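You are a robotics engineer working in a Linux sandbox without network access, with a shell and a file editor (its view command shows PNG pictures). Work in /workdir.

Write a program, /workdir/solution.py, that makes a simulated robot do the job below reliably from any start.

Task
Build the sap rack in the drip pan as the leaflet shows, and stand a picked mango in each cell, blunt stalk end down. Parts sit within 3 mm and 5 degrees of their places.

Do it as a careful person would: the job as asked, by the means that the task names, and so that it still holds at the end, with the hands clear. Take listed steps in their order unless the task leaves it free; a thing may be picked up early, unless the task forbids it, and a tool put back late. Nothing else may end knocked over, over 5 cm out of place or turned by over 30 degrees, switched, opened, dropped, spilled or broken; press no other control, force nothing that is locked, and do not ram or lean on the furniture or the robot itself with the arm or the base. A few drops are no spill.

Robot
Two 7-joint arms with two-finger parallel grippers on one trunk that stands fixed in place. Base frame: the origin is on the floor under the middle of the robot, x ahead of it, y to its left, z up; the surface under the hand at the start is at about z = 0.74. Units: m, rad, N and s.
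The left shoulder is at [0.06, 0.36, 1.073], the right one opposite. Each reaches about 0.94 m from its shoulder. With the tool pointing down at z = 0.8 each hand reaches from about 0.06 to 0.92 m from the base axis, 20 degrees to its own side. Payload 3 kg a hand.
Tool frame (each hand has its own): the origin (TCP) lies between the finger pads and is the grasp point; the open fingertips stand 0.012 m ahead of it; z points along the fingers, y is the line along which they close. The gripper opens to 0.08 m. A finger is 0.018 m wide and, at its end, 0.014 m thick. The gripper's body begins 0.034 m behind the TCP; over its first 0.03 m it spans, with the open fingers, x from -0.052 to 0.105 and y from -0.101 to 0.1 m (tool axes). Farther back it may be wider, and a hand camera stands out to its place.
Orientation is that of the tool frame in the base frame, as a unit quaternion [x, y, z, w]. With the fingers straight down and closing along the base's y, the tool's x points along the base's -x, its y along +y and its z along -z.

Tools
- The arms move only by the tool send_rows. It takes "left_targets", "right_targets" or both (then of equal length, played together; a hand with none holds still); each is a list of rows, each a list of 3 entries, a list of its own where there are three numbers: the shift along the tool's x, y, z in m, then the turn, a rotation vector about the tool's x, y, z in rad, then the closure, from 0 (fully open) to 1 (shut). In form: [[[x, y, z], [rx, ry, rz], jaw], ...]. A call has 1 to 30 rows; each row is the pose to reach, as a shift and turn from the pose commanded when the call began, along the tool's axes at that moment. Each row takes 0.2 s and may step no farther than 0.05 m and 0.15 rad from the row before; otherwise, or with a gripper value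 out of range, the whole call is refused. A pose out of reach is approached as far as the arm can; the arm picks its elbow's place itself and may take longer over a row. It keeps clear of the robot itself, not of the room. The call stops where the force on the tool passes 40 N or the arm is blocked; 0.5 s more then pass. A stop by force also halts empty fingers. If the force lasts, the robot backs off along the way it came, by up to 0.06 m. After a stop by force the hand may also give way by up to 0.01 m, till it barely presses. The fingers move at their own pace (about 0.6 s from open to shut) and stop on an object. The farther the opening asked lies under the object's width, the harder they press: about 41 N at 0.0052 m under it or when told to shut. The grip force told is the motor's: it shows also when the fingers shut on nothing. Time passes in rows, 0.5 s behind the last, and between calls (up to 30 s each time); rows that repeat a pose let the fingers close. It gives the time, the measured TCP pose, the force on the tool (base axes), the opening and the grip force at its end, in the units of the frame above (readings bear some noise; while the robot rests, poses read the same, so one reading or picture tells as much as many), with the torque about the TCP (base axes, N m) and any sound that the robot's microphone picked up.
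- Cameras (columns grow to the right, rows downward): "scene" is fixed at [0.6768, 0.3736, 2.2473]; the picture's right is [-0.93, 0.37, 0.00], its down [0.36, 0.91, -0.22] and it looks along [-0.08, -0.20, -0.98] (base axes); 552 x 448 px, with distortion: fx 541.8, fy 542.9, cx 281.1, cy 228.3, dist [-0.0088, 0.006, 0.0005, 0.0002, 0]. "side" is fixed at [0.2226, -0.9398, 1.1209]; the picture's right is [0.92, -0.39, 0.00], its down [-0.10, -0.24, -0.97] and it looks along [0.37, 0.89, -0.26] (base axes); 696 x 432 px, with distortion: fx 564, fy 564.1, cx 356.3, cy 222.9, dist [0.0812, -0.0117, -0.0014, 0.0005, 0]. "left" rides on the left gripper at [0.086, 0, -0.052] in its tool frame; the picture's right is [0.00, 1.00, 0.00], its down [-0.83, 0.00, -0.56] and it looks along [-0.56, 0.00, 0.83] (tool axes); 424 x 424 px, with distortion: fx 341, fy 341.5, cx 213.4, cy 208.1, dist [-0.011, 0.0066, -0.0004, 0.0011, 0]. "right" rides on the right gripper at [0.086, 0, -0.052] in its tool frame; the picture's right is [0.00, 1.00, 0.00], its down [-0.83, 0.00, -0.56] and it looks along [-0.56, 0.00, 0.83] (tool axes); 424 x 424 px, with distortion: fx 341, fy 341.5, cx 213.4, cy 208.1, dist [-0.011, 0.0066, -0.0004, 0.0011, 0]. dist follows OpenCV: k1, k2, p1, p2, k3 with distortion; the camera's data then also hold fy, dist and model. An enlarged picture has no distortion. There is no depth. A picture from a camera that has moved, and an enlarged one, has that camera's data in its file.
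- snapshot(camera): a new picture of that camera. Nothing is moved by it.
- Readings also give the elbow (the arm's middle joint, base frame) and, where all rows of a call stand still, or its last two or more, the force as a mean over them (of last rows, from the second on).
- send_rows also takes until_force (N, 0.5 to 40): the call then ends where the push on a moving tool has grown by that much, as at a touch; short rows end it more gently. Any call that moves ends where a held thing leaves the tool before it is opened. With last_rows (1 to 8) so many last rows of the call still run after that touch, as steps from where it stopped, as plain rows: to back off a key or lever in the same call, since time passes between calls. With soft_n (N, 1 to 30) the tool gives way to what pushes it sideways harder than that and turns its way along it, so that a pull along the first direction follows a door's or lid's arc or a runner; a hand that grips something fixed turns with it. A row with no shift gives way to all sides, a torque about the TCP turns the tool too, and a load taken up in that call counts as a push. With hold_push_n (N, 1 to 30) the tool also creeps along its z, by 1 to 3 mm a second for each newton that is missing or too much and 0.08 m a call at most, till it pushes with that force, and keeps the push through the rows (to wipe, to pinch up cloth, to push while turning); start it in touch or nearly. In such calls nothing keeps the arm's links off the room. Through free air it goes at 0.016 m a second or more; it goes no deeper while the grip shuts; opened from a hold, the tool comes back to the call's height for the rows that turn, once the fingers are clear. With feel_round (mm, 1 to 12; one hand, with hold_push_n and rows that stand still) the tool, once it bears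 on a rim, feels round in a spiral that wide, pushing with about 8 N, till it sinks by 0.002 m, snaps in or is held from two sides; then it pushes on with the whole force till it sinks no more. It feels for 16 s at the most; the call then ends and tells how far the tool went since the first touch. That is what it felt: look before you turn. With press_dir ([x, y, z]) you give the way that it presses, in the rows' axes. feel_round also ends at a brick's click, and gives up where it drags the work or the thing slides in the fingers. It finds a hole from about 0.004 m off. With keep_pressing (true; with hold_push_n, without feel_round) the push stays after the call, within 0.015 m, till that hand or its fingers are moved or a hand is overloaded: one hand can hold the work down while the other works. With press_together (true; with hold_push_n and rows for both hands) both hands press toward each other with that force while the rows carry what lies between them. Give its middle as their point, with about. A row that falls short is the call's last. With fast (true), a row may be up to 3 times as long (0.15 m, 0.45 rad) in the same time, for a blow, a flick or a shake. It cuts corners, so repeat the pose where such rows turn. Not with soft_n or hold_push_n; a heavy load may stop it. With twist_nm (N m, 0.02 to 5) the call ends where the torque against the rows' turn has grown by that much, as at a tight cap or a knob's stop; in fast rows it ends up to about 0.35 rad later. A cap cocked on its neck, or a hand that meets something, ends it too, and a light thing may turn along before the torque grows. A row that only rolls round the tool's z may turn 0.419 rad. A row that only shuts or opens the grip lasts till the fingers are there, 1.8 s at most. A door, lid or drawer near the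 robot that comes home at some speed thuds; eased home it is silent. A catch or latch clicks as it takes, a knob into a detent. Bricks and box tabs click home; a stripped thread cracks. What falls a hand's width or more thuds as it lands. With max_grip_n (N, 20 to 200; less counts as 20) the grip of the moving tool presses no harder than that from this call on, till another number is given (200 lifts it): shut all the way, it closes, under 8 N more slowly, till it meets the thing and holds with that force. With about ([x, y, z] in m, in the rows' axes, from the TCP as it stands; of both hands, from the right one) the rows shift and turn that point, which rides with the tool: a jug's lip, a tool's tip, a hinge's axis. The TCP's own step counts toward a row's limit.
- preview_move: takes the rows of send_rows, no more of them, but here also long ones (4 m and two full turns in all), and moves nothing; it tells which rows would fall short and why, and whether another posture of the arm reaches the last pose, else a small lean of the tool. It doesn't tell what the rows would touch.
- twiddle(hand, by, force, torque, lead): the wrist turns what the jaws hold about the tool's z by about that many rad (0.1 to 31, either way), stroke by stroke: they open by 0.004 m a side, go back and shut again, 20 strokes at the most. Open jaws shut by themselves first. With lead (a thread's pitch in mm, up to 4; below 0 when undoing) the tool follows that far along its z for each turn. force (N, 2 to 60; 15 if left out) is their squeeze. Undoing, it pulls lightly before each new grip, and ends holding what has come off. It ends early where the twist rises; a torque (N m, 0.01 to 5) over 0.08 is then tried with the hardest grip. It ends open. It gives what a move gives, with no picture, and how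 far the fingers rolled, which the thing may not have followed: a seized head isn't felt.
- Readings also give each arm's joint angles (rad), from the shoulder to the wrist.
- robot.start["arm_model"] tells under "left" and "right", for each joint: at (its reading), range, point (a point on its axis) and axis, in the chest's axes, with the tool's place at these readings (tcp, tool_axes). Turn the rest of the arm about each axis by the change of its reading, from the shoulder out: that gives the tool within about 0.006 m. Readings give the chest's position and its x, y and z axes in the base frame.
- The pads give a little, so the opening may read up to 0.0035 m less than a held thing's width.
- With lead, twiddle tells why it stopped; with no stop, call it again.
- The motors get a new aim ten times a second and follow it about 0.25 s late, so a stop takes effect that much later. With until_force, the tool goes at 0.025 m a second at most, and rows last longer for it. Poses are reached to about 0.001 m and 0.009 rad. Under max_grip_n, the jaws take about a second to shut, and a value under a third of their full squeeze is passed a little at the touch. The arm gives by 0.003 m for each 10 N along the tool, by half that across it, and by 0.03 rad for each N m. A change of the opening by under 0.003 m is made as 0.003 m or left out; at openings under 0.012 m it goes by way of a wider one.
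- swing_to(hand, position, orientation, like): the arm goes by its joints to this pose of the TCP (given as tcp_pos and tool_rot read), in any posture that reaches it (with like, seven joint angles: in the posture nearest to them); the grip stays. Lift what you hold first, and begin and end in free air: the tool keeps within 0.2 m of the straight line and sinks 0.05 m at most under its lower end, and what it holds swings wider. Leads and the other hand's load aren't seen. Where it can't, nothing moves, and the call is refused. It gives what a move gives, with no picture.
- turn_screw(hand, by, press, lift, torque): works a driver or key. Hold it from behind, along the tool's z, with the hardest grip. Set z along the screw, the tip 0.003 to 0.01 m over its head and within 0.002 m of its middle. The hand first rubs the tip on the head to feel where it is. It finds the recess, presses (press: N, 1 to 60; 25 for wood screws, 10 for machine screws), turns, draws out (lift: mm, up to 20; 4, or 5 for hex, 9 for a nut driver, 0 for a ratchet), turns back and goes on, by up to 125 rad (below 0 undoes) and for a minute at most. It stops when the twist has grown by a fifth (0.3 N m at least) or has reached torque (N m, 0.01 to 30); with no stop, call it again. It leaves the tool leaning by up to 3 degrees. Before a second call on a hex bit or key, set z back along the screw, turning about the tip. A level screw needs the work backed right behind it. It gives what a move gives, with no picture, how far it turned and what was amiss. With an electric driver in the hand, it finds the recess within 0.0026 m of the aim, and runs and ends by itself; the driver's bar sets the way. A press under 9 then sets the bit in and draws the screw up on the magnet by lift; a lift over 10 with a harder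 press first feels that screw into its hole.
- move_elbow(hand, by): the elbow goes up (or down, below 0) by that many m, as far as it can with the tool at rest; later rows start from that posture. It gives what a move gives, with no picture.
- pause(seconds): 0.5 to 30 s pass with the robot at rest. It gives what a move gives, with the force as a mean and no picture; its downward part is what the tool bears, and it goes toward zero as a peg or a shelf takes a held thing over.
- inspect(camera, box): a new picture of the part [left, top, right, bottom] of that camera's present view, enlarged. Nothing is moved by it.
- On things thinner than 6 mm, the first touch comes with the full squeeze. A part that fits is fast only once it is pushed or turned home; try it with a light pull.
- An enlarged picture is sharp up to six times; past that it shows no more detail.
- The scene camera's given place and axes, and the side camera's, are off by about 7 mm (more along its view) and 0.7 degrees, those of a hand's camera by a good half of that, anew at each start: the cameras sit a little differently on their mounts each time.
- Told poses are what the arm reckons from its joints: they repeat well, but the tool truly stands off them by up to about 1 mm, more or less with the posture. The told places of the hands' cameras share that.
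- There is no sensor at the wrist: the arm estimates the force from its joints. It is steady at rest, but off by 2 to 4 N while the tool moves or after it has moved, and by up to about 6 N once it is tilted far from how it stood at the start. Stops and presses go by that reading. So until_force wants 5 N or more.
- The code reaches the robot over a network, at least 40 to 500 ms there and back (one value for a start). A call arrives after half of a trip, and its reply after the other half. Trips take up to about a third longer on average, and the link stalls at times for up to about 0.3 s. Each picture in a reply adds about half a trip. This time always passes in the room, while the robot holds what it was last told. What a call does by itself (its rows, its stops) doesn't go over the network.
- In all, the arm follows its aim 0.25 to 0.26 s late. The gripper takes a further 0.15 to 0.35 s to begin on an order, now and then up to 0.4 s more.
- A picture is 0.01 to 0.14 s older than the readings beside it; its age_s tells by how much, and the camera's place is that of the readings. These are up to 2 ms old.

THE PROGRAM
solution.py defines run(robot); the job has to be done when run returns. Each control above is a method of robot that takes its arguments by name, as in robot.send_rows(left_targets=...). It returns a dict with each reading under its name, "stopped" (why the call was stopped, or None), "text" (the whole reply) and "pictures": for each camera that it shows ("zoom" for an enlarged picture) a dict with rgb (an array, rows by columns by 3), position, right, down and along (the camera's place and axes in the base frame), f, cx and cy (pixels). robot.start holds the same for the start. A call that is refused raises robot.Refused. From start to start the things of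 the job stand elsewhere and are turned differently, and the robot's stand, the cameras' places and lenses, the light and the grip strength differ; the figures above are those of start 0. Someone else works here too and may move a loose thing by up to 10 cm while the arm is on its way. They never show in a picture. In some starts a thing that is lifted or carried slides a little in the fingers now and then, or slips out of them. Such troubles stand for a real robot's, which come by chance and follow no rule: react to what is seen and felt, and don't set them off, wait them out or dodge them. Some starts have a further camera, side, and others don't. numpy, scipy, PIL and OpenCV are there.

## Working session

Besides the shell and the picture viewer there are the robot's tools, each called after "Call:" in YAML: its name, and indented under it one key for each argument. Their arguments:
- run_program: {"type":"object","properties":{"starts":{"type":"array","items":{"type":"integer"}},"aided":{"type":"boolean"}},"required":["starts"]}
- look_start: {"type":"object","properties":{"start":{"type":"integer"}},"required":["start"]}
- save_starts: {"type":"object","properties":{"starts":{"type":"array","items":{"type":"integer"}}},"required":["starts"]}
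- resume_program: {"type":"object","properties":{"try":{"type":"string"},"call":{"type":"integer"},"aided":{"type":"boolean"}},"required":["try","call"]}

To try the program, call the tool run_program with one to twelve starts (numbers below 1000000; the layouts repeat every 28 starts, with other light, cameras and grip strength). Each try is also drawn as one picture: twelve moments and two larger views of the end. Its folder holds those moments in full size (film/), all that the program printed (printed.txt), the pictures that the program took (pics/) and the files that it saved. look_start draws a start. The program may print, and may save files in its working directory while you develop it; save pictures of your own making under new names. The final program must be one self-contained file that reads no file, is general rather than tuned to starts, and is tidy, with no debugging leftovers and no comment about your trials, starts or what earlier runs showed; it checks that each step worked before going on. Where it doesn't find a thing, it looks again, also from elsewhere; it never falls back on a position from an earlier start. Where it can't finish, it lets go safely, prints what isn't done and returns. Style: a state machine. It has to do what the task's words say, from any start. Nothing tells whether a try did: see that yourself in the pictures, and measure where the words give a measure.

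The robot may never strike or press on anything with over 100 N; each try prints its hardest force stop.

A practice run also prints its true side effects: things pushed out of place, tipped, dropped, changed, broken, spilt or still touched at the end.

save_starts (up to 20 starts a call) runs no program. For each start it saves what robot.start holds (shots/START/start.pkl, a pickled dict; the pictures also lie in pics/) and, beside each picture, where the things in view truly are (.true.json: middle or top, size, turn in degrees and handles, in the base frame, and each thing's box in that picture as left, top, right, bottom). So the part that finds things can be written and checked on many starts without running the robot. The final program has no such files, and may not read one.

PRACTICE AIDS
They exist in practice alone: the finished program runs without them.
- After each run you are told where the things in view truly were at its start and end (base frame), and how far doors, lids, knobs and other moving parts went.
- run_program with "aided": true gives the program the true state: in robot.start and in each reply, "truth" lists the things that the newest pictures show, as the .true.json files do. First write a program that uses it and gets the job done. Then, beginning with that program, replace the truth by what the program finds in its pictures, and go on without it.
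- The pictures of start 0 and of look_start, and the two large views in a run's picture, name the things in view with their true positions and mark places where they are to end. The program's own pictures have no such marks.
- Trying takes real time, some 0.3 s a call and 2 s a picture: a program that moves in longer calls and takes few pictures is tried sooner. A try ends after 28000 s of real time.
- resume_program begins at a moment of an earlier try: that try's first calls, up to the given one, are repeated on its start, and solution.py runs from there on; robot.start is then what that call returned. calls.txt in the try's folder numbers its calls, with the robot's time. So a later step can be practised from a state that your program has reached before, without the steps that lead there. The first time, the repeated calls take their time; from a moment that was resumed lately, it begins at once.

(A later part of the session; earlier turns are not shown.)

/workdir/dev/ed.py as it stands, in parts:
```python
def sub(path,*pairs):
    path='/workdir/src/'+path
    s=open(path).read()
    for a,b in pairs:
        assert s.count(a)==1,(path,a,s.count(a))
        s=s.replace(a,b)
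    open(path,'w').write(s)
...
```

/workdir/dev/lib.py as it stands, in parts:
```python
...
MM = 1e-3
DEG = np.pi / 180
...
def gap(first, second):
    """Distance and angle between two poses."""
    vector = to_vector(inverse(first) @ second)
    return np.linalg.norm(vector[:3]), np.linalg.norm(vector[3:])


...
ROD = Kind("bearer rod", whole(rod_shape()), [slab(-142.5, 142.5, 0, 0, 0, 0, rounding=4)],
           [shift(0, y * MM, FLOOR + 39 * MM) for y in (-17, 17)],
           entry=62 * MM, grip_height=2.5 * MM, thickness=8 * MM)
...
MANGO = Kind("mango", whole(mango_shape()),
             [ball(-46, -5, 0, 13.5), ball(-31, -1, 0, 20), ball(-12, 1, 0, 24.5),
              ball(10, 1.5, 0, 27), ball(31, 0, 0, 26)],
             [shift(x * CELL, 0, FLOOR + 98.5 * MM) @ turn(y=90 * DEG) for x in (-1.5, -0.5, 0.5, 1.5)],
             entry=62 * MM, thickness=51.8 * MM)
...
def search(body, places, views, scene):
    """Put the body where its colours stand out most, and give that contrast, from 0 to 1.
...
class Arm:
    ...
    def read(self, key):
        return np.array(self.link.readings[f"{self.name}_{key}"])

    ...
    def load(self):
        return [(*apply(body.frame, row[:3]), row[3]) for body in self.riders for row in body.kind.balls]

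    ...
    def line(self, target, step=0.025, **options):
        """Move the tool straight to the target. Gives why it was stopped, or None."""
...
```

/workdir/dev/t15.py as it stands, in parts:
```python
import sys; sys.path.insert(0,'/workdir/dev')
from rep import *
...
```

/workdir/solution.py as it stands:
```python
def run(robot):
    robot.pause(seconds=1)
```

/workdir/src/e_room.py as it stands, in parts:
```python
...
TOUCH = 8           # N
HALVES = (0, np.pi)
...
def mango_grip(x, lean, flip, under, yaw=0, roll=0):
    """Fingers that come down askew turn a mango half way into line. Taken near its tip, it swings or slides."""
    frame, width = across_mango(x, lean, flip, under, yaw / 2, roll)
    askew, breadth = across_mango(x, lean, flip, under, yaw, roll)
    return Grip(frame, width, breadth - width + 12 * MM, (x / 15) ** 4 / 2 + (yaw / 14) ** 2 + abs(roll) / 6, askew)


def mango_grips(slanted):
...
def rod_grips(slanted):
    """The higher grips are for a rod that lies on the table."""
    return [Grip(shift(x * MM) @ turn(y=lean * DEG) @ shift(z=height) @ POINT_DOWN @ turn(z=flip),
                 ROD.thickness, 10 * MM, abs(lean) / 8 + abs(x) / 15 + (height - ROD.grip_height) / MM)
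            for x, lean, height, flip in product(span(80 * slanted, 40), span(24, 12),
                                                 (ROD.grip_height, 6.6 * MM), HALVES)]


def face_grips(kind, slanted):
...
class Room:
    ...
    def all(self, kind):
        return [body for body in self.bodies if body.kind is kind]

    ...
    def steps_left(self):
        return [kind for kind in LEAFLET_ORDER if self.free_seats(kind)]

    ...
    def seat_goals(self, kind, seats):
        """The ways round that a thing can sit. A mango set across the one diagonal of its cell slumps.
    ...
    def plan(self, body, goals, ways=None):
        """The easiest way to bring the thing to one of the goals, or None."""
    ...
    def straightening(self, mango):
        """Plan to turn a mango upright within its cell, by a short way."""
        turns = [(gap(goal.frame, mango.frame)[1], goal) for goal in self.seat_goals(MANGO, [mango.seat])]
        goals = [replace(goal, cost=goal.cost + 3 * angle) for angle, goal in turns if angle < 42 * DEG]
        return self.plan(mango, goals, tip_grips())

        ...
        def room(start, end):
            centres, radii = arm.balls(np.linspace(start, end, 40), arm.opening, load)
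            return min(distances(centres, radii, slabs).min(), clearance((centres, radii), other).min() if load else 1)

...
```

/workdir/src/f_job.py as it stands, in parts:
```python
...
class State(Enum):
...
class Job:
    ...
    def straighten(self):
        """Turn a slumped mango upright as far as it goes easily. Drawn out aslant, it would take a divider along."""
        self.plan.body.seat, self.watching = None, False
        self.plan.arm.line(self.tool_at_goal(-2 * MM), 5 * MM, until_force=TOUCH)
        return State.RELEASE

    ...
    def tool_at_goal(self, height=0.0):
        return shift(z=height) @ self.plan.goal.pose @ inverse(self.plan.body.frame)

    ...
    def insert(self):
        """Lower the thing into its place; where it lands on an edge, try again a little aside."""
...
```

```bash
cd /workdir; awk -F'[][]' '$2>=699 && $2<=762' runs/052_start194/debug.txt | grep -v " fit[0-9]" | cut -c1-260
```

```text
[703] == grasp cpu 228s real 1022s
[707] right at [ 797.1 -215.8  760.1] F [ 0.  -2.2  1.3] w 0.0659 g 0.2
[711] right at [ 796.5 -214.4  759.2] F [ 0.4 -2.2  0.2] w 0.0487 g 10.5
[712] right at [ 796.7 -215.3  785.3] F [ 0.1 -0.7 -1.8] w 0.0487 g 11.3
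[713] == carry cpu 228s real 1029s
[719] left at [ 299.8  580.2 1180.2] F [1.7 0.  0.8] w 0.0798 g 0.1
[722] == insert cpu 229s real 1038s
[729] right at [614.   26.  885.3] F [ 1.1 -2.7 -0.3] w 0.0487 g 12.0
[729] == release cpu 229s real 1047s
[730] right at [614.1  25.8 885.4] F [ 1.  -3.1  0.9] w 0.0588 g 0.1
[731] right at [613.8  25.  925.2] F [ 0.2 -2.8  1. ] w 0.0588 g 0.1
[732] == check cpu 230s real 1051s
[737] SEAT mango 2 [ 8.67 -3.89 -6.11] [13.25 34.34]
[737] mango in pan [41.5  -4.36 97.51] axis [-0.21  0.08 -0.97] lean 13
[737] == choose cpu 233s real 1058s
[737] NOTE slumped 2 13 
[737] plan left mango seat 2 cost 1.5 lean 60 x -26 camx -0.5 az -60 [ 0.57  0.32  0.08  1.88 -0.7   0.93 -1.22]
[737] == approach cpu 234s real 1058s
[739] left at [ 299.7  580.1 1180.1] F [1.2 0.5 0.6] w 0.0638 g 0.0
[744] == grasp cpu 235s real 1065s
[748] left at [626.8  20.3 860. ] F [ 0.8 -0.6  1.3] w 0.0638 g 0.1
[752] left at [627.2  20.6 860. ] F [2.4 0.7 1.5] w 0.046 g 12.6
[752] == straighten cpu 235s real 1070s
[753] left at [615.   25.2 869.1] F [ 3.4 -0.1  0.8] w 0.046 g 13.0
[753] == release cpu 235s real 1071s
[754] left at [615.3  25.7 868.1] F [ 3.1 -0.9  2.7] w 0.0561 g 0.0
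[755] left at [614.5  25.1 907.6] F [ 1.8  0.8 -0.7] w 0.0561 g 0.0
[756] == check cpu 235s real 1077s
[759] SEAT mango 2 [ 8.79 -1.93 -4.95] [ 7.91 41.63]
[759] mango in pan [42.44 -3.29 98.58] axis [-0.14 -0.01 -0.99] lean 8
[759] == choose cpu 237s real 1082s
[759] == inspect cpu 237s real 1082s
[760] left at [ 565.    65.6 1004. ] F [0.4 2.1 1.6] w 0.08 g 0.1
```

```bash
cd /workdir; awk -F'[][]' '$2>=760' runs/052_start194/debug.txt | grep -v " fit[0-9]" | cut -c1-260 | grep -v "^\[[0-9]*\]    " ; cat runs/052_start194/printed.txt | tail; ls runs/052_start194
```

```text
[760] left at [ 565.    65.6 1004. ] F [0.4 2.1 1.6] w 0.08 g 0.1
[766] SEAT mango 3 [-7.68  0.24 -5.96] [ 9.2  38.21]
[766] SEAT mango 1 [ 6.68 11.14 -7.27] [19.99 59.62]
[766] SEAT mango 0 [ 6.79  3.04 -3.97] [3.46 4.92]
[766] SEAT mango 2 [ 8.65 -1.49 -6.19] [ 8.73 34.15]
[766] == choose cpu 250s real 1100s
[766] NOTE slumped 1 20 
[766] plan left mango seat 1 cost 4.9 lean 60 x -32 camx -0.5 az -60 [ 0.62  0.22  0.13  2.01 -0.69  0.96 -1.12]
[766] == approach cpu 251s real 1100s
[767] left at [ 594.1   94.1 1036.8] F [0.7 0.  0.4] w 0.0601 g 0.0
[770] SETBACK the mango is not where it was
[770] == recover cpu 251s real 1105s
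[770] == survey cpu 251s real 1105s
[771] left at [555.6  23.3 997. ] F [-0.5  1.2 -0.4] w 0.08 g 0.0
[779] right at [ 300.1 -579.9 1180.3] F [ 0.1 -1.4  0.2] w 0.0798 g 0.1
[787] == take_stock cpu 252s real 1117s
[789] left at [ 300.2  580.  1180. ] F [-0.2  0.8  1.7] w 0.08 g 0.0
[796] SEAT mango 3 [-7.41  0.48 -5.83] [ 9.54 43.36]
[796] SEAT mango 1 [ 5.92 11.76 -8.04] [18.93 54.65]
[796] SEAT mango 0 [ 7.    1.61 -3.95] [ 6.78 25.11]
[796] SEAT mango 2 [ 8.83 -2.08 -6.02] [ 9.28 38.07]
[796] == choose cpu 266s real 1138s
[796] == inspect cpu 266s real 1138s
[797] left at [499.1 167.3 981. ] F [0.3 2.1 1.2] w 0.08 g 0.0
[805] SEAT mango 3 [-7.34  0.44 -5.43] [10.24 43.84]
[805] SEAT mango 1 [ 6.02 11.45 -7.89] [18.96 52.34]
[805] SEAT mango 0 [ 6.84  2.54 -3.96] [ 4.22 17.02]
[805] SEAT mango 2 [ 8.92 -2.49 -5.86] [ 9.07 36.99]
[805] == finish cpu 279s real 1160s
[807] TRUTH plate [138   1  52] y90 t0 h95; plate [-138   -1   52] y90 t0 h95; divider [68  0 82] y90 t0 h37; divider [ 0  0 82] y90 t2 h37; divider [-69  -1  82] y90 t0 h37; rod [  1 -18  44] y-180 t11 h16; rail [  0 -34  81] y-180 t0 h36; rod [-1 18 44] y-18
insert: test drop
insert: test drop
insert: test drop
approach: the mango is not where it was
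The rack is built and the mangoes stand in it.
calls.txt
dbg
debug.txt
film
film.png
fits.pkl
log.pkl
pics
printed.txt
solution.py
```

Call:
resume_program:
  try: "052_start194"
  call: 757

```text
start 194: the program ran to its end; ended at 1272 s after 1 calls; force stops 0; side effects: sap mango broken; picture: runs/057_start194/film.png
truly, at the start (base frame, m): drip pan middle [0.583, 0.016, 0.753], turned 17.0 degrees; end plate middle [0.527, -0.329, 0.795], turned -1.0 degrees; end plate middle [0.526, -0.371, 0.795], turned -1.0 degrees; cell divider middle [0.529, -0.203, 0.766], turned -1.0 degrees; cell divider middle [0.529, -0.245, 0.766], turned -1.0 degrees; cell divider middle [0.528, -0.287, 0.766], turned -1.0 degrees; bearer rod middle [0.524, 0.344, 0.761], turned -109.0 degrees; side rail middle [0.604, 0.317, 0.766], turned -109.0 degrees; bearer rod middle [0.564, 0.331, 0.761], turned -109.0 degrees; side rail middle [0.644, 0.303, 0.766], turned -109.0 degrees; picked mango middle [0.859, -0.266, 0.763], turned 35.0 degrees; picked mango middle [0.689, -0.269, 0.763], turned -16.0 degrees; picked mango middle [0.814, -0.455, 0.763], turned -23.0 degrees; picked mango middle [0.855, 0.036, 0.763], turned -107.0 degrees; plate stand middle [0.528, -0.287, 0.75], turned -91.0 degrees; rail rest middle [0.584, 0.324, 0.751], turned -109.0 degrees
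truly, at the end (base frame, m): drip pan middle [0.583, 0.016, 0.753], turned 17.0 degrees; end plate middle [0.715, 0.057, 0.792], turned 107.0 degrees; end plate middle [0.451, -0.025, 0.792], turned 107.0 degrees; cell divider middle [0.648, 0.036, 0.822], turned 107.0 degrees; cell divider middle [0.583, 0.016, 0.822], turned 107.0 degrees; cell divider middle [0.517, -0.005, 0.822], turned 107.0 degrees; bearer rod middle [0.589, -0.001, 0.784], turned -163.0 degrees; side rail middle [0.593, -0.017, 0.821], turned -163.0 degrees; bearer rod middle [0.577, 0.033, 0.784], turned -163.0 degrees; side rail middle [0.572, 0.049, 0.822], turned -163.0 degrees; picked mango middle [0.491, -0.013, 0.84], turned -96.0 degrees; picked mango middle [0.552, 0.015, 0.836], turned -118.0 degrees; picked mango middle [0.624, 0.025, 0.838], turned -166.0 degrees; picked mango middle [0.675, 0.045, 0.838], turned 37.0 degrees; rail rest middle [0.584, 0.324, 0.751], turned -109.0 degrees; plate stand middle [0.528, -0.287, 0.75], turned -91.0 degrees
```

```bash
cd /workdir; cp -r src /tmp/src_052; cat dev/sab2.py; diff -r /tmp/src_049 src
```

```text
# ---- practice only: mangoes slip out over the rack (own cell, or another free one)
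_ins0 = Job.insert
_rng = np.random.default_rng(int(_time.time() * 1e3) % 2 ** 31)
_Z = dict(n=0)
_str0 = Room.straightening
def _str(self, mango):
    p = _str0(self, mango)
    _say('NOTE slumped', mango.seat, f'{np.degrees(np.arccos(-mango.frame[2, 0])):.0f}', 'no way' if p is None else '')
    return p
Room.straightening = _str
def _ins(self):
    arm, body, goal = self.plan.arm, self.plan.body, self.plan.goal
    if body.kind is not MANGO or _Z['n'] >= 3: return _ins0(self)
    _Z['n'] += 1
    other = [s for s in self.room.free_seats(MANGO) if abs(s - goal.seat) == 1]
    step = (other[0] - goal.seat) * CELL if _Z['n'] == 2 and other and WRONG else 0
    d = _rng.uniform(0, 2 * np.pi); foot = shift(*goal.pose[:3, 3] + 0.03 * UP)
    t = shift(*step * self.pan.pose[:3, 0]) @ foot @ turn(6 * DEG * np.cos(d), 6 * DEG * np.sin(d), _rng.uniform(-25, 25) * DEG) @ inverse(foot) @ self.tool_at_goal(0.09)
    if arm.reaches(t): arm.line(shift(z=0.04) @ t); arm.line(t, 5 * MM, until_force=TOUCH)
    _say('NOTE SABOTAGE', goal.seat, step)
    c = arm.closure
    arm.set_opening(arm.opening + 0.016); arm.set_opening(arm.WIDE * (1 - c))
    raise Setback('test drop')
Job.insert = _ins
Job.MOST_LEAN = 11 * DEG
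WRONG = True
diff -r /tmp/src_049/e_room.py src/e_room.py
101,104c101,102
< @cache
< def grips(kind, slanted=False):
<     """The ways to hold a sort of thing with only the fingers meeting it. Slanted grips are for awkward places."""
<     ways = mango_grips(slanted) if kind is MANGO else rod_grips(slanted) if kind is ROD else face_grips(kind, slanted)
---
> def by_fingers(kind, ways):
>     """Those of the grips in which only the fingers meet the thing."""
109a108,121
> @cache
> def grips(kind, slanted=False):
>     """The ways to hold a sort of thing. Slanted grips are for awkward places."""
>     ways = mango_grips(slanted) if kind is MANGO else rod_grips(slanted) if kind is ROD else face_grips(kind, slanted)
>     return by_fingers(kind, ways)
> 
> 
> @cache
> def tip_grips():
>     """The ways to take a mango that stands deep in its cell. They serve to turn it, not to carry it."""
>     return by_fingers(MANGO, [replace(mango_grip(x, lean, flip, under), cost=(-26 - x) / 5) for x, lean, flip, under
>                               in product((-26, -32), (0, 20, 38, 48, 60), HALVES, HALVES)])
> 
> 
142a155,160
> def hemmed_in(kind, seat, free):
>     """Whether a seat is an empty cell between two mangoes, while only these seats are free."""
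>     taken = set(range(len(kind.seats))) - set(free)
>     return kind is MANGO and seat in free and {seat - 1, seat + 1} <= taken
> 
> 
188,190c206,214
<         """The ways round that a thing can sit. A mango set across the one diagonal of its cell slumps."""
<         return [Goal(self.pan, spun(kind.seats[seat], angle * DEG), seat, 5 * ramp(abs(angle % 180 - 135), 48, 10))
<                 for seat in seats for angle in range(0, 360, 15 if kind is MANGO else 180)]
---
>         """The ways round that a thing can sit. A mango set across the one diagonal of its cell slumps.
> 
>         Between two mangoes the fingers can't get all the way down, so there it is let go a little higher.
>         """
>         free = self.free_seats(kind)
>         return [Goal(self.pan, shift(z=rise * MM) @ spun(kind.seats[seat], angle * DEG), seat,
>                      cost + 5 * ramp(abs(angle % 180 - 135), 48, 10))
>                 for seat in seats for angle in range(0, 360, 15 if kind is MANGO else 180)
>                 for rise, cost in (((24, 0), (36, 3)) if hemmed_in(kind, seat, free) else ((0, 0),))]
206a231,234
>     def clearance(self, body):
>         """How far the middle of a thing is from all else on the table."""
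>         return distances(body.middle[None], 0, self.slabs(body), floor=0)
> 
279,280c307,310
<         options = []
<         for seats in [free, free[::-1]][:len(free)]:
---
>         orders, options = [free, free[::-1]][:len(free)], []
>         gapless = [seats for seats in orders
>                    if not any(hemmed_in(kind, seat, seats[i:]) for i, seat in enumerate(seats))]
>         for seats in gapless or orders:
291a322,327
> 
>     def straightening(self, mango):
>         """Plan to turn a mango upright within its cell, by a short way."""
>         turns = [(gap(goal.frame, mango.frame)[1], goal) for goal in self.seat_goals(MANGO, [mango.seat])]
>         goals = [replace(goal, cost=goal.cost + 3 * angle) for angle, goal in turns if angle < 42 * DEG]
>         return self.plan(mango, goals, tip_grips())
diff -r /tmp/src_049/f_job.py src/f_job.py
39a40
>     STRAIGHTEN = auto()
55c56,57
<     MOST_SETBACKS, MOST_PLANS = 12, 50
---
>     MOST_SETBACKS, MOST_PLANS = 12, 60
>     MOST_LEAN = 15 * DEG
63a66
>         self.tries_left = [3] * len(MANGO.seats)    # to straighten the mango in each cell
84a88,93
>     @property
>     def slumped(self):
>         """The mangoes that lean far in their cells and may yet be straightened."""
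>         return [body for body in self.room.all(MANGO) if body.seat is not None and self.tries_left[body.seat]
>                 and -body.frame[2, 0] < np.cos(self.MOST_LEAN)]
> 
184d192
<         self.find_mangoes(table, (0,))
185a194
>         self.find_mangoes(table, (0,))
241,243d249
<                 if kind is MANGO and room.missing(kind):
<                     best_fit(body, ANYHOW, [goal.frame for goal in room.seat_goals(kind, [seat])[::2]],
<                              views, room.bodies)
247a254,266
>     def find_in_cell(self, mango, views):
>         """Measure a mango in the rack; if that leaves doubt, try it every way round in its cell. Gives the share."""
>         scene = self.room.bodies
>         share = fit({mango: ANYHOW}, views, scene)[mango]
>         if share < 0.8:
>             starts, seat = [mango.frame], min(MANGO.seats, key=lambda frame: gap(frame, mango.frame)[0])
>             for angle in range(0, 360, 45):
>                 mango.frame = shift(z=-4 * MM) @ spun(seat, angle * DEG)
>                 search(mango, leaning(mango), views, scene)
>                 starts.append(mango.frame)
>             share = best_fit(mango, ANYHOW, starts, views, scene)
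>         return share
> 
254,255c273,275
<                 if (self.room.missing(MANGO) and distances(body.middle[None], 0, self.room.slabs(), floor=0) > 0.01
<                         and self.identify(body, self.best_views(body), tilted=rise > 0) > SURE):
---
>                 if (self.room.missing(MANGO) and self.room.clearance(body) > 10 * MM
>                         and self.identify(body, self.best_views(body), tilted=rise > 0) > SURE
>                         and self.room.clearance(body) > 18 * MM):
296c316
<         before = body.frame
---
>         before, scene = body.frame, self.room.bodies
298c318
<             freedom, places = ANYHOW, leaning(body)
---
>             share = self.find_in_cell(body, views)
300c320
<             freedom, places = IN_SLOTS, slid(body, body.pose, 0, 35 * MM, 13 * DEG)
---
>             share = trace(body, IN_SLOTS, slid(body, body.pose, 0, 35 * MM, 13 * DEG), views, scene)
302,303c322
<             freedom, places = IN_RACK, slid(body, body.pose, 15 * MM, 20 * MM, 9 * DEG)
<         share = trace(body, freedom, places, views, self.room.bodies)
---
>             share = trace(body, IN_RACK, slid(body, body.pose, 15 * MM, 20 * MM, 9 * DEG), views, scene)
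331c350
<         """Plan the next step of the leaflet; but first deal with what is held, has fallen or would be walled in."""
---
>         """Plan the next step; but first deal with what has slumped, is held, has fallen or would be walled in."""
333a353,358
>         while self.slumped and self.free_arms == self.arms:
>             mango = self.slumped[0]
>             self.tries_left[mango.seat] -= 1
>             self.plan = room.straightening(mango)
>             if self.plan:
>                 return State.APPROACH
408a434,435
>         if body.seat is not None:
>             return State.STRAIGHTEN
412a440,445
>     def straighten(self):
>         """Turn a slumped mango upright as far as it goes easily. Drawn out aslant, it would take a divider along."""
>         self.plan.body.seat, self.watching = None, False
>         self.plan.arm.line(self.tool_at_goal(-2 * MM), 5 * MM, until_force=TOUCH)
>         return State.RELEASE
> 
565c598
<         return State.CHOOSE if self.room.steps_left() else State.FINISH
---
>         return State.CHOOSE if self.room.steps_left() or self.slumped else State.FINISH
```

```bash
cd /workdir/dev; cat > /tmp/ed1.py <<'EOF'
import sys; sys.path.insert(0, '/workdir/dev')
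from ed import *
sub('e_room.py',
 ('''def by_fingers(kind, ways):
    """Those of the grips in which only the fingers meet the thing."""
''', '''@cache
def grips(kind, slanted=False):
    """The ways to hold a sort of thing with only the fingers meeting it. Slanted grips are for awkward places."""
    ways = mango_grips(slanted) if kind is MANGO else rod_grips(slanted) if kind is ROD else face_grips(kind, slanted)
'''),
 ('''@cache
def grips(kind, slanted=False):
    """The ways to hold a sort of thing. Slanted grips are for awkward places."""
    ways = mango_grips(slanted) if kind is MANGO else rod_grips(slanted) if kind is ROD else face_grips(kind, slanted)
    return by_fingers(kind, ways)


@cache
def tip_grips():
    """The ways to take a mango that stands deep in its cell. They serve to turn it, not to carry it."""
    return by_fingers(MANGO, [replace(mango_grip(x, lean, flip, under), cost=(-26 - x) / 5) for x, lean, flip, under
                              in product((-26, -32), (0, 20, 38, 48, 60), HALVES, HALVES)])


''', ''),
 ('''    def straightening(self, mango):
        """Plan to turn a mango upright within its cell, by a short way."""
        turns = [(gap(goal.frame, mango.frame)[1], goal) for goal in self.seat_goals(MANGO, [mango.seat])]
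        goals = [replace(goal, cost=goal.cost + 3 * angle) for angle, goal in turns if angle < 42 * DEG]
        return self.plan(mango, goals, tip_grips())

''', ''))
sub('f_job.py',
 ('    STRAIGHTEN = auto()\n', ''),
 ('    MOST_LEAN = 15 * DEG\n', ''),
 ('        self.tries_left = [3] * len(MANGO.seats)    # to straighten the mango in each cell\n', ''),
 ('''    @property
    def slumped(self):
        """The mangoes that lean far in their cells and may yet be straightened."""
        return [body for body in self.room.all(MANGO) if body.seat is not None and self.tries_left[body.seat]
                and -body.frame[2, 0] < np.cos(self.MOST_LEAN)]

''', ''),
 ('"""Plan the next step; but first deal with what has slumped, is held, has fallen or would be walled in."""',
  '"""Plan the next step of the leaflet; but first deal with what is held, has fallen or would be walled in."""'),
 ('''        while self.slumped and self.free_arms == self.arms:
            mango = self.slumped[0]
            self.tries_left[mango.seat] -= 1
            self.plan = room.straightening(mango)
            if self.plan:
                return State.APPROACH
''', ''),
 ('''        if body.seat is not None:
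            return State.STRAIGHTEN
''', ''),
 ('''    def straighten(self):
        """Turn a slumped mango upright as far as it goes easily. Drawn out aslant, it would take a divider along."""
        self.plan.body.seat, self.watching = None, False
        self.plan.arm.line(self.tool_at_goal(-2 * MM), 5 * MM, until_force=TOUCH)
        return State.RELEASE

''', ''),
 ('if self.room.steps_left() or self.slumped else', 'if self.room.steps_left() else'))
EOF
cat ed.py; python3 /tmp/ed1.py; cd ..; diff -r /tmp/src_049 src; ./build.sh; md5sum solution.py; grep -n "slump\|straighten\|STRAIGHTEN" -i solution.py dev/debug.py
```

```text
def sub(path,*pairs):
    path='/workdir/src/'+path
    s=open(path).read()
    for a,b in pairs:
        assert s.count(a)==1,(path,a,s.count(a))
        s=s.replace(a,b)
    open(path,'w').write(s)
def between(path,a,b,new):
    path='/workdir/src/'+path
    s=open(path).read(); i=s.index(a); j=s.index(b,i) if b else len(s)
    open(path,'w').write(s[:i]+new+s[j:])
diff -r /tmp/src_049/e_room.py src/e_room.py
142a143,148
> def hemmed_in(kind, seat, free):
>     """Whether a seat is an empty cell between two mangoes, while only these seats are free."""
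>     taken = set(range(len(kind.seats))) - set(free)
>     return kind is MANGO and seat in free and {seat - 1, seat + 1} <= taken
> 
> 
188,190c194,202
<         """The ways round that a thing can sit. A mango set across the one diagonal of its cell slumps."""
<         return [Goal(self.pan, spun(kind.seats[seat], angle * DEG), seat, 5 * ramp(abs(angle % 180 - 135), 48, 10))
<                 for seat in seats for angle in range(0, 360, 15 if kind is MANGO else 180)]
---
>         """The ways round that a thing can sit. A mango set across the one diagonal of its cell slumps.
> 
>         Between two mangoes the fingers can't get all the way down, so there it is let go a little higher.
>         """
>         free = self.free_seats(kind)
>         return [Goal(self.pan, shift(z=rise * MM) @ spun(kind.seats[seat], angle * DEG), seat,
>                      cost + 5 * ramp(abs(angle % 180 - 135), 48, 10))
>                 for seat in seats for angle in range(0, 360, 15 if kind is MANGO else 180)
>                 for rise, cost in (((24, 0), (36, 3)) if hemmed_in(kind, seat, free) else ((0, 0),))]
206a219,222
>     def clearance(self, body):
>         """How far the middle of a thing is from all else on the table."""
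>         return distances(body.middle[None], 0, self.slabs(body), floor=0)
> 
279,280c295,298
<         options = []
<         for seats in [free, free[::-1]][:len(free)]:
---
>         orders, options = [free, free[::-1]][:len(free)], []
>         gapless = [seats for seats in orders
>                    if not any(hemmed_in(kind, seat, seats[i:]) for i, seat in enumerate(seats))]
>         for seats in gapless or orders:
diff -r /tmp/src_049/f_job.py src/f_job.py
55c55
<     MOST_SETBACKS, MOST_PLANS = 12, 50
---
>     MOST_SETBACKS, MOST_PLANS = 12, 60
184d183
<         self.find_mangoes(table, (0,))
185a185
>         self.find_mangoes(table, (0,))
241,243d240
<                 if kind is MANGO and room.missing(kind):
<                     best_fit(body, ANYHOW, [goal.frame for goal in room.seat_goals(kind, [seat])[::2]],
<                              views, room.bodies)
247a245,257
>     def find_in_cell(self, mango, views):
>         """Measure a mango in the rack; if that leaves doubt, try it every way round in its cell. Gives the share."""
>         scene = self.room.bodies
>         share = fit({mango: ANYHOW}, views, scene)[mango]
>         if share < 0.8:
>             starts, seat = [mango.frame], min(MANGO.seats, key=lambda frame: gap(frame, mango.frame)[0])
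>             for angle in range(0, 360, 45):
>                 mango.frame = shift(z=-4 * MM) @ spun(seat, angle * DEG)
>                 search(mango, leaning(mango), views, scene)
>                 starts.append(mango.frame)
>             share = best_fit(mango, ANYHOW, starts, views, scene)
>         return share
> 
254,255c264,266
<                 if (self.room.missing(MANGO) and distances(body.middle[None], 0, self.room.slabs(), floor=0) > 0.01
<                         and self.identify(body, self.best_views(body), tilted=rise > 0) > SURE):
---
>                 if (self.room.missing(MANGO) and self.room.clearance(body) > 10 * MM
>                         and self.identify(body, self.best_views(body), tilted=rise > 0) > SURE
>                         and self.room.clearance(body) > 18 * MM):
296c307
<         before = body.frame
---
>         before, scene = body.frame, self.room.bodies
298c309
<             freedom, places = ANYHOW, leaning(body)
---
>             share = self.find_in_cell(body, views)
300c311
<             freedom, places = IN_SLOTS, slid(body, body.pose, 0, 35 * MM, 13 * DEG)
---
>             share = trace(body, IN_SLOTS, slid(body, body.pose, 0, 35 * MM, 13 * DEG), views, scene)
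302,303c313
<             freedom, places = IN_RACK, slid(body, body.pose, 15 * MM, 20 * MM, 9 * DEG)
<         share = trace(body, freedom, places, views, self.room.bodies)
---
>             share = trace(body, IN_RACK, slid(body, body.pose, 15 * MM, 20 * MM, 9 * DEG), views, scene)
95267f6e470d250599bdbf29c6651056  solution.py
solution.py:1418:        """The ways round that a thing can sit. A mango set across the one diagonal of its cell slumps.
```

```bash
cd /workdir; cat dev/debug.py | head -120; python3 - <<'EOF'
import pickle
L = pickle.load(open('runs/052_start194/log.pkl','rb'))
print(type(L), len(L))
e = L[752] if isinstance(L, list) else None
print(e if e is None else {k:(v if len(str(v))<300 else '...') for k,v in (e.items() if isinstance(e, dict) else enumerate(e))})
EOF
```

```text
# ================================================================ debug hooks (never in the final build)
import pickle as _pickle, time as _time, os as _os, traceback as _tb
np.set_printoptions(precision=2, suppress=True, linewidth=200)
_D = dict(n=0, log=[], txt=[], calls=0, t0=_time.time(), truth={})
def _say(*a):
    _D['txt'].append(f"[{_D['calls']}] " + ' '.join(str(x) for x in a))
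def _v(T):
    v = to_vector(T); return np.r_[v[:3] / MM, v[3:] / DEG]
def _overlay(view, bodies, scene):
    im = np.ascontiguousarray(view.picture['rgb'][..., ::-1]).copy()
    scene = list(scene) + [b for body in bodies for b in [body] + body.riders if b not in scene]
    sc = view.screens(scene)
    for body in bodies:
        for shape, local in body.pieces(without=bodies):
            fr = view.place_of(body) @ local
            e = view.edges(shape, fr, sc); m = view.match(shape, fr, sc, 0.6 * MM)
            if m is None: continue
            for p, o, g in zip(e[1], e[3], m.confirmed):
                im[int(round(p[1])), int(round(p[0]))] = ((0, 255, 0) if g else (0, 0, 255)) if o else (255, 255, 0)
    return im
_fit = fit
def fit(free, views, scene, reaches=COARSE, calibrate=False):
    before = {b: b.frame for b in free}
    _ids = {id(b): i for i, b in enumerate(list(scene) + [b for b in free if b not in scene])}
    _D.setdefault('fits', {})[_D['n'] + 1] = dict(
        bodies=[(b.kind.name + ('*' if b.kind is GRIPPED_MANGO else ''), b.frame, getattr(b.base, 'name', None) or _ids.get(id(b.base)), b.seat) for b in list(scene) + [b for b in free if b not in scene]],
        free={_ids[id(b)]: l for b, l in free.items()}, views=[(v.call, v.told) for v in views], call=_D['calls'], reaches=reaches,
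        arms={a.name: (a.mount, a.cast) for a in views[0].arm.link.arms})
    r = _fit(free, views, scene, reaches, calibrate)
    _D['n'] += 1
    for b in (free if _D.get('draw', True) or _D['job'].calibrated and len(_D['job'].room.all(PAN)) else ()):
        _say(f"fit{_D['n']} {b.kind.name} share {r[b]:.2f} moved", _v(inverse(before[b]) @ b.frame), 'at', b.pose[:3, 3] / MM, f"{heading(b.pose)/DEG:.1f}")
    if calibrate: _say('mount', views[0].arm.name, _v(inverse(Arm.MOUNT) @ views[0].arm.mount))
    if free and _D.get('draw', True):
        _os.makedirs('dbg', exist_ok=True)
        cv2.imwrite(f"dbg/{_D['n']:03d}.png", np.hstack([_overlay(v, list(free), scene) for v in (views[:1] + views[1:][-1:])]))
    return r
_vinit = View.__init__
def _vi(self, picture, arm):
    self.call = _D['calls']; _vinit(self, picture, arm)
View.__init__ = _vi
_call = Link.call
def _logged(self, control, **k):
    _D['calls'] += 1
    try:
        r = _call(self, control, **k)
    except NoWay as e:
        _D['calls'] -= 1; _say('REFUSED', control, e); raise
    except Setback as e:
        _D['log'].append((control, k, self.readings)); _say('NOTE lost', control, *[(a.pose[:3, 3] / MM).round() for a in self.arms if a.riders], 'thud' if 'thud' in self.readings['text'] else ''); raise
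    _D['log'].append((control, k, r))
    if r.get('stopped'): _say('stopped:', r['stopped'][:110])
    if 'sound' in r.get('text', '').lower() or 'heard' in r.get('text', '').lower(): _say('text:', r['text'][-200:])
    if control == 'send_rows':
        h = 'left' if 'left_targets' in k else 'right'
        if 'until_force' in k or k[h + '_targets'][-1][0] == [0, 0, 0]:
            _say(h, 'at', np.array(r[h + '_tcp_pos']) / MM, 'F', np.array(r[h + '_force']), 'w', r[h + '_gripper_width'], 'g', r[h + '_grip_force'])
    return r
Link.call = _logged
def _wrap(name):
    f = getattr(Job, name)
    def g(self):
        _say('==', name, f"cpu {_time.process_time():.0f}s real {_time.time()-_D['t0']:.0f}s")
        _D['job'] = self
        _D['draw'] = name not in ('survey', 'take_stock')
        try: r = f(self)
        except Setback as e: _say('SETBACK', e); raise
        finally: open('debug.txt', 'w').write('\n'.join(_D['txt']) + '\n')
        if name == 'choose' and self.plan and not self.plan.goal:
            p = self.plan; _say('NOTE rescue', p.arm.name, p.body.kind.name, f'cost {p.cost:.1f}')
        elif name == 'choose' and self.plan and r is not State.FINISH:
            p = self.plan; _say('plan', p.arm.name, p.body.kind.name, 'seat', p.goal.seat, f'cost {p.cost:.1f}', 'lean', round(np.degrees(np.arcsin(p.grip.frame[0, 2]))), 'x', round(p.grip.frame[0, 3] / MM), 'camx', round(p.grip.frame[0, 0], 1), 'az', round(np.degrees(np.arctan2(p.goal.frame[1, 1], p.goal.frame[0, 1]))), p.over_goal)
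        if name == 'check':
            b = self.plan.body
            if b.kind is MANGO: _say('mango in pan', b.frame[:3, 3] / MM, 'axis', b.frame[:3, 0], f'lean {np.degrees(np.arccos(-b.frame[2, 0])):.0f}')
        if name in ('take_stock',):
            for b in self.room.bodies:
                _say('  ', b.kind.name, b.seat, b.pose[:3, 3] / MM, f"{heading(b.pose)/DEG:.1f}", f"up {b.pose[2,2]:.1f}")
        return r
    setattr(Job, name, g)
for _s in State:
    if _s is not State.DONE: _wrap(_s.name.lower())
_seat_of = seat_of
def seat_of(body):
    r = _seat_of(body); m = body.kind.corners.mean(axis=0)
    f = min(body.kind.seats, key=lambda f: np.linalg.norm(apply(f, m) - apply(body.frame, m)))
    _say('SEAT' if r is not None else 'OFFSEAT', body.kind.name, r, (apply(body.frame, m) - apply(f, m)) / MM, np.degrees(np.arccos(np.minimum(1, abs((body.frame[:3, :2] * f[:3, :2]).sum(axis=0))))))
    return r
_watch = Room.watch
def _w(self, holder, point):
    r = _watch(self, holder, point)
    if not r: _say('NOWATCH')
    return r
Room.watch = _w
def run(robot):
    try: Job(robot).run()
    except Exception: _say(_tb.format_exc()); raise
    finally:
        if 'truth' in robot.start:
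            _T = robot.snapshot(camera='scene')['truth']
            _p = [t for t in _T if t['name'] == 'drip pan']
            if _p:
                _P = inverse(level(*_p[0]['centre'][:2], TABLE, _p[0]['yaw'] * DEG))
                _say('TRUTH', '; '.join(f"{t['name'].split()[-1]} {np.round(apply(_P, t['centre']) / MM).astype(int)} y{(t['yaw'] - _p[0]['yaw'] + 180) % 360 - 180:.0f} t{t['tilt']} h{(t['foot_top_z'][1]-t['foot_top_z'][0])/MM:.0f}" for t in _T if t['name'].split()[-1] in ('plate', 'rod', 'rail', 'divider', 'mango')))
        open('debug.txt', 'w').write('\n'.join(_D['txt']) + '\n')
        _pickle.dump((robot.start, _D['log']), open('log.pkl', 'wb'))
        _pickle.dump(_D.get('fits'), open('fits.pkl', 'wb'))
<class 'tuple'> 2
None
```

```bash
cd /workdir; cat > dev/gs.py <<'EOF'
import pickle, glob, sys, numpy as np, os
rows = []
for d in sorted(glob.glob('runs/0[2-5]*_start*')):
    if int(d[5:8]) < 24 or not os.path.exists(d + '/log.pkl'): continue
    try: start, L = pickle.load(open(d + '/log.pkl', 'rb'))
    except Exception as e: continue
    prev = start
    for i, (c, k, r) in enumerate(L):
        if c == 'send_rows' and k.get('max_grip_n') == 20:
            h = 'left' if 'left_targets' in k else 'right'
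            ask = 80 * (1 - k[h + '_targets'][-1][2])
            rows.append((d[5:], i + 1, r['time'] - prev['time'], prev[h + '_gripper_width'] * 1e3, ask, r[h + '_gripper_width'] * 1e3, r[h + '_grip_force']))
        if 'time' in r: prev = r
pickle.dump(rows, open('/tmp/gs.pkl', 'wb'))
a = np.array([r[2:] for r in rows]); print(len(a))
print('duration pct', np.percentile(a[:, 0], [0, 5, 50, 90, 95, 99, 100]).round(2))
print('force pct', np.percentile(a[:, 4], [0, 1, 5, 50, 95, 99, 100]).round(1))
for r in rows:
    if r[2] > 3.0 or r[6] > 14.5 or r[6] < 7: print(r[0], r[1], *np.round(r[2:], 1))
EOF
time python3 dev/gs.py
```

```text
500
duration pct [1.4  1.59 1.9  2.4  2.6  2.9  6.  ]
force pct [ 0.5  6.1  8.  11.7 15.2 17.1 18.4]
024_start10 630 2.5 65.9 47.8 49.1 5.7
024_start12 391 1.9 64.0 46.0 49.1 14.9
024_start6 45 2.1 74.0 56.0 54.2 0.6
024_start6 46 1.6 54.2 51.5 52.0 3.1
026_start13 445 2.4 64.3 46.0 48.4 15.8
027_start30 79 1.7 65.0 46.7 49.2 14.7
027_start39 411 2.0 64.0 45.7 48.6 14.9
027_start6 413 2.1 63.8 46.0 48.3 14.9
027_start6 455 1.9 64.3 46.0 48.3 15.6
028_start34 59 2.0 76.0 57.5 57.2 0.5
028_start34 107 2.4 64.1 45.2 47.5 14.8
028_start40 433 2.0 63.5 45.7 49.0 15.7
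028_start45 504 1.8 65.7 47.5 49.8 14.7
028_start46 445 2.8 65.6 47.5 49.6 14.6
029_start34 59 2.5 72.0 46.9 50.0 17.8
029_start34 567 2.0 64.8 47.1 49.0 14.9
029_start62 59 2.2 72.0 46.9 49.3 16.1
029_start62 553 2.0 64.0 46.0 48.1 15.1
029_start90 59 2.2 72.2 47.0 50.3 16.2
029_start90 558 2.1 65.5 47.5 49.6 14.7
030_start47 55 1.6 68.0 50.2 52.1 6.1
030_start61 723 2.2 63.8 45.7 49.1 14.8
030_start71 407 1.6 64.8 47.1 49.5 15.4
034_start57 876 2.0 64.1 45.7 48.2 15.7
034_start60 812 1.8 64.0 45.7 48.7 15.3
034_start64 849 1.8 64.0 46.0 48.9 15.9
034_start64 984 2.0 64.5 46.0 48.7 16.7
035_start64 191 2.0 64.2 46.0 48.8 15.1
035_start64 316 2.0 64.3 46.0 48.4 15.7
037_start67 735 1.6 63.9 45.7 48.6 15.4
038_start85 698 1.5 68.0 50.2 52.4 6.9
038_start88 786 2.5 64.0 45.7 48.5 16.5
040_start91 642 2.0 63.9 46.0 48.3 15.9
040_start93 515 1.8 64.6 46.0 48.6 14.6
040_start96 555 2.0 64.0 45.7 48.6 14.6
040_start96 715 1.6 64.0 46.0 49.0 14.6
041_start101 533 1.8 63.7 46.0 49.1 14.8
041_start102 501 1.7 65.9 46.6 49.2 14.6
041_start102 541 1.7 63.6 45.7 48.5 15.0
041_start97 57 2.3 68.0 50.2 52.6 6.2
041_start98 548 1.8 65.1 46.6 49.2 15.1
041_start99 409 1.7 65.5 47.1 49.3 14.9
048_start103 55 2.3 68.0 50.2 52.7 6.1
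048_start113 451 2.0 63.0 45.7 48.3 14.9
048_start113 582 2.0 63.4 45.7 48.0 14.9
048_start52 589 1.6 63.4 45.7 49.0 15.0
048_start54 55 1.8 77.0 53.0 58.7 16.1
050_start170 767 1.8 61.9 44.3 47.5 17.8
051_start170 612 6.0 64.1 46.4 51.8 17.7
051_start175 792 2.3 60.2 41.7 43.0 5.6
051_start179 540 2.3 68.6 50.2 52.4 6.9
052_start169 450 3.1 64.2 45.7 47.8 11.8
052_start169 510 1.8 62.6 44.3 46.9 16.3
052_start169 653 1.8 63.9 45.7 48.8 15.6
052_start170 627 2.0 62.5 44.3 46.6 14.6
052_start174 54 1.8 72.0 48.6 50.1 6.2
052_start174 562 1.8 64.0 46.0 48.4 15.1
052_start176 453 1.6 63.9 46.0 49.1 15.2
052_start176 511 2.0 59.8 41.7 45.4 17.2
052_start176 652 1.9 64.1 45.7 48.8 14.8
052_start188 632 1.5 61.9 44.3 47.4 16.7
052_start188 700 1.9 61.2 41.7 45.1 14.8
052_start191 479 2.0 62.0 44.3 47.3 14.8
052_start191 615 1.6 59.8 41.7 44.9 15.3
052_start194 55 2.5 71.0 51.2 53.6 14.6
052_start194 511 2.5 65.9 47.5 49.3 15.2
052_start194 582 2.1 64.0 44.3 46.2 17.1
052_start194 602 3.2 64.3 46.0 48.1 9.9
052_start194 688 2.0 73.1 51.7 56.1 18.4
052_start194 752 3.8 63.8 44.3 46.0 12.6
real	0m10.299s
user	0m4.457s
sys	0m3.362s
```

```bash
cd /workdir; cat src/a_head.py; python3 - <<'EOF'
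import ast, re, collections
src = open('solution.py').read()
tree = ast.parse(src)
names = collections.Counter(re.findall(r'[A-Za-z_][A-Za-z_0-9]*', src))
defs = set()
for n in ast.walk(tree):
    if isinstance(n, (ast.FunctionDef, ast.ClassDef)): defs.add(n.name)
    elif isinstance(n, ast.Name) and isinstance(n.ctx, ast.Store): defs.add(n.id)
    elif isinstance(n, ast.Attribute) and isinstance(n.ctx, ast.Store): defs.add(n.attr)
    elif isinstance(n, ast.alias): defs.add(n.asname or n.name)
print('used once:', sorted(d for d in defs if names[d] < 2))
print('longest line', max(map(len, src.splitlines())), 'lines', len(src.splitlines()))
print([l for l in src.splitlines() if re.search(r'truth|open\(|debug|pickle|trial|start \d|run \d', l)])
EOF
```

```text
"""Build the sap rack in the drip pan and stand a mango in each cell, stalk end down.

The hand cameras measure everything by fitting edge models of the parts to their
pictures. A state machine (Job) takes the parts in the leaflet's order: end plates,
bearer rods, side rails, dividers, mangoes.

Lengths are in metres, except in the drawings of the parts, which are in millimetres.
A pose is a 4 x 4 matrix.
"""
from contextlib import suppress
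from copy import copy
from dataclasses import dataclass, replace
from enum import Enum, auto
from functools import cache
from itertools import product

import cv2
import numpy as np
from scipy.interpolate import CubicSpline
from scipy.optimize import linear_sum_assignment
from scipy.spatial.transform import Rotation

MM = 1e-3
DEG = np.pi / 180
TABLE = 0.74
UP = np.array([0.0, 0.0, 1.0])


# ---------------------------------------------------------------- poses

def pose(rotation=np.eye(3), position=(0, 0, 0)):
    result = np.eye(4)
    result[:3, :3], result[:3, 3] = rotation, position
    return result


def shift(x=0.0, y=0.0, z=0.0):
    return pose(position=(x, y, z))


def turn(x=0.0, y=0.0, z=0.0):
    return pose(Rotation.from_rotvec([x, y, z]).as_matrix())


def level(x, y, z, yaw):
    return shift(x, y, z) @ turn(z=yaw)


def spun(frame, angle):
    """The pose turned about the vertical through its origin."""
    return pose((turn(z=angle) @ frame)[:3, :3], frame[:3, 3])


def inverse(frame):
    return pose(frame[:3, :3].T, -frame[:3, :3].T @ frame[:3, 3])


def from_vector(vector):
    """The pose of a shift and a rotation vector."""
    return shift(*vector[:3]) @ turn(*vector[3:])


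def to_vector(frame):
    return np.r_[frame[:3, 3], Rotation.from_matrix(frame[:3, :3]).as_rotvec()]


def gap(first, second):
    """Distance and angle between two poses."""
    vector = to_vector(inverse(first) @ second)
    return np.linalg.norm(vector[:3]), np.linalg.norm(vector[3:])


def apply(frame, points):
    return np.asarray(points) @ frame[:3, :3].T + frame[:3, 3]


def heading(frame):
    return np.arctan2(frame[1, 0], frame[0, 0])


def unit(vectors):
    return vectors / np.maximum(np.linalg.norm(vectors, axis=-1, keepdims=True), 1e-12)


def ramp(values, zero, one):
    return np.clip((values - zero) / (one - zero), 0, 1)


def grid(*axes):
    return np.array(list(product(*axes)), float)


def span(half, step):
    return np.arange(-round(half / step), round(half / step) + 1) * step


POINT_DOWN = turn(y=np.pi)


used once: ['approach', 'carry', 'check', 'choose', 'drag', 'finish', 'grasp', 'hand_over', 'lay_down', 'recover', 'release', 'take_stock']
longest line 120 lines 2362
[]
```

```bash
cd /workdir; cp -r src /tmp/src_058; cp -r src runs/src_058_backup; md5sum solution.py
```

```text
95267f6e470d250599bdbf29c6651056  solution.py
```

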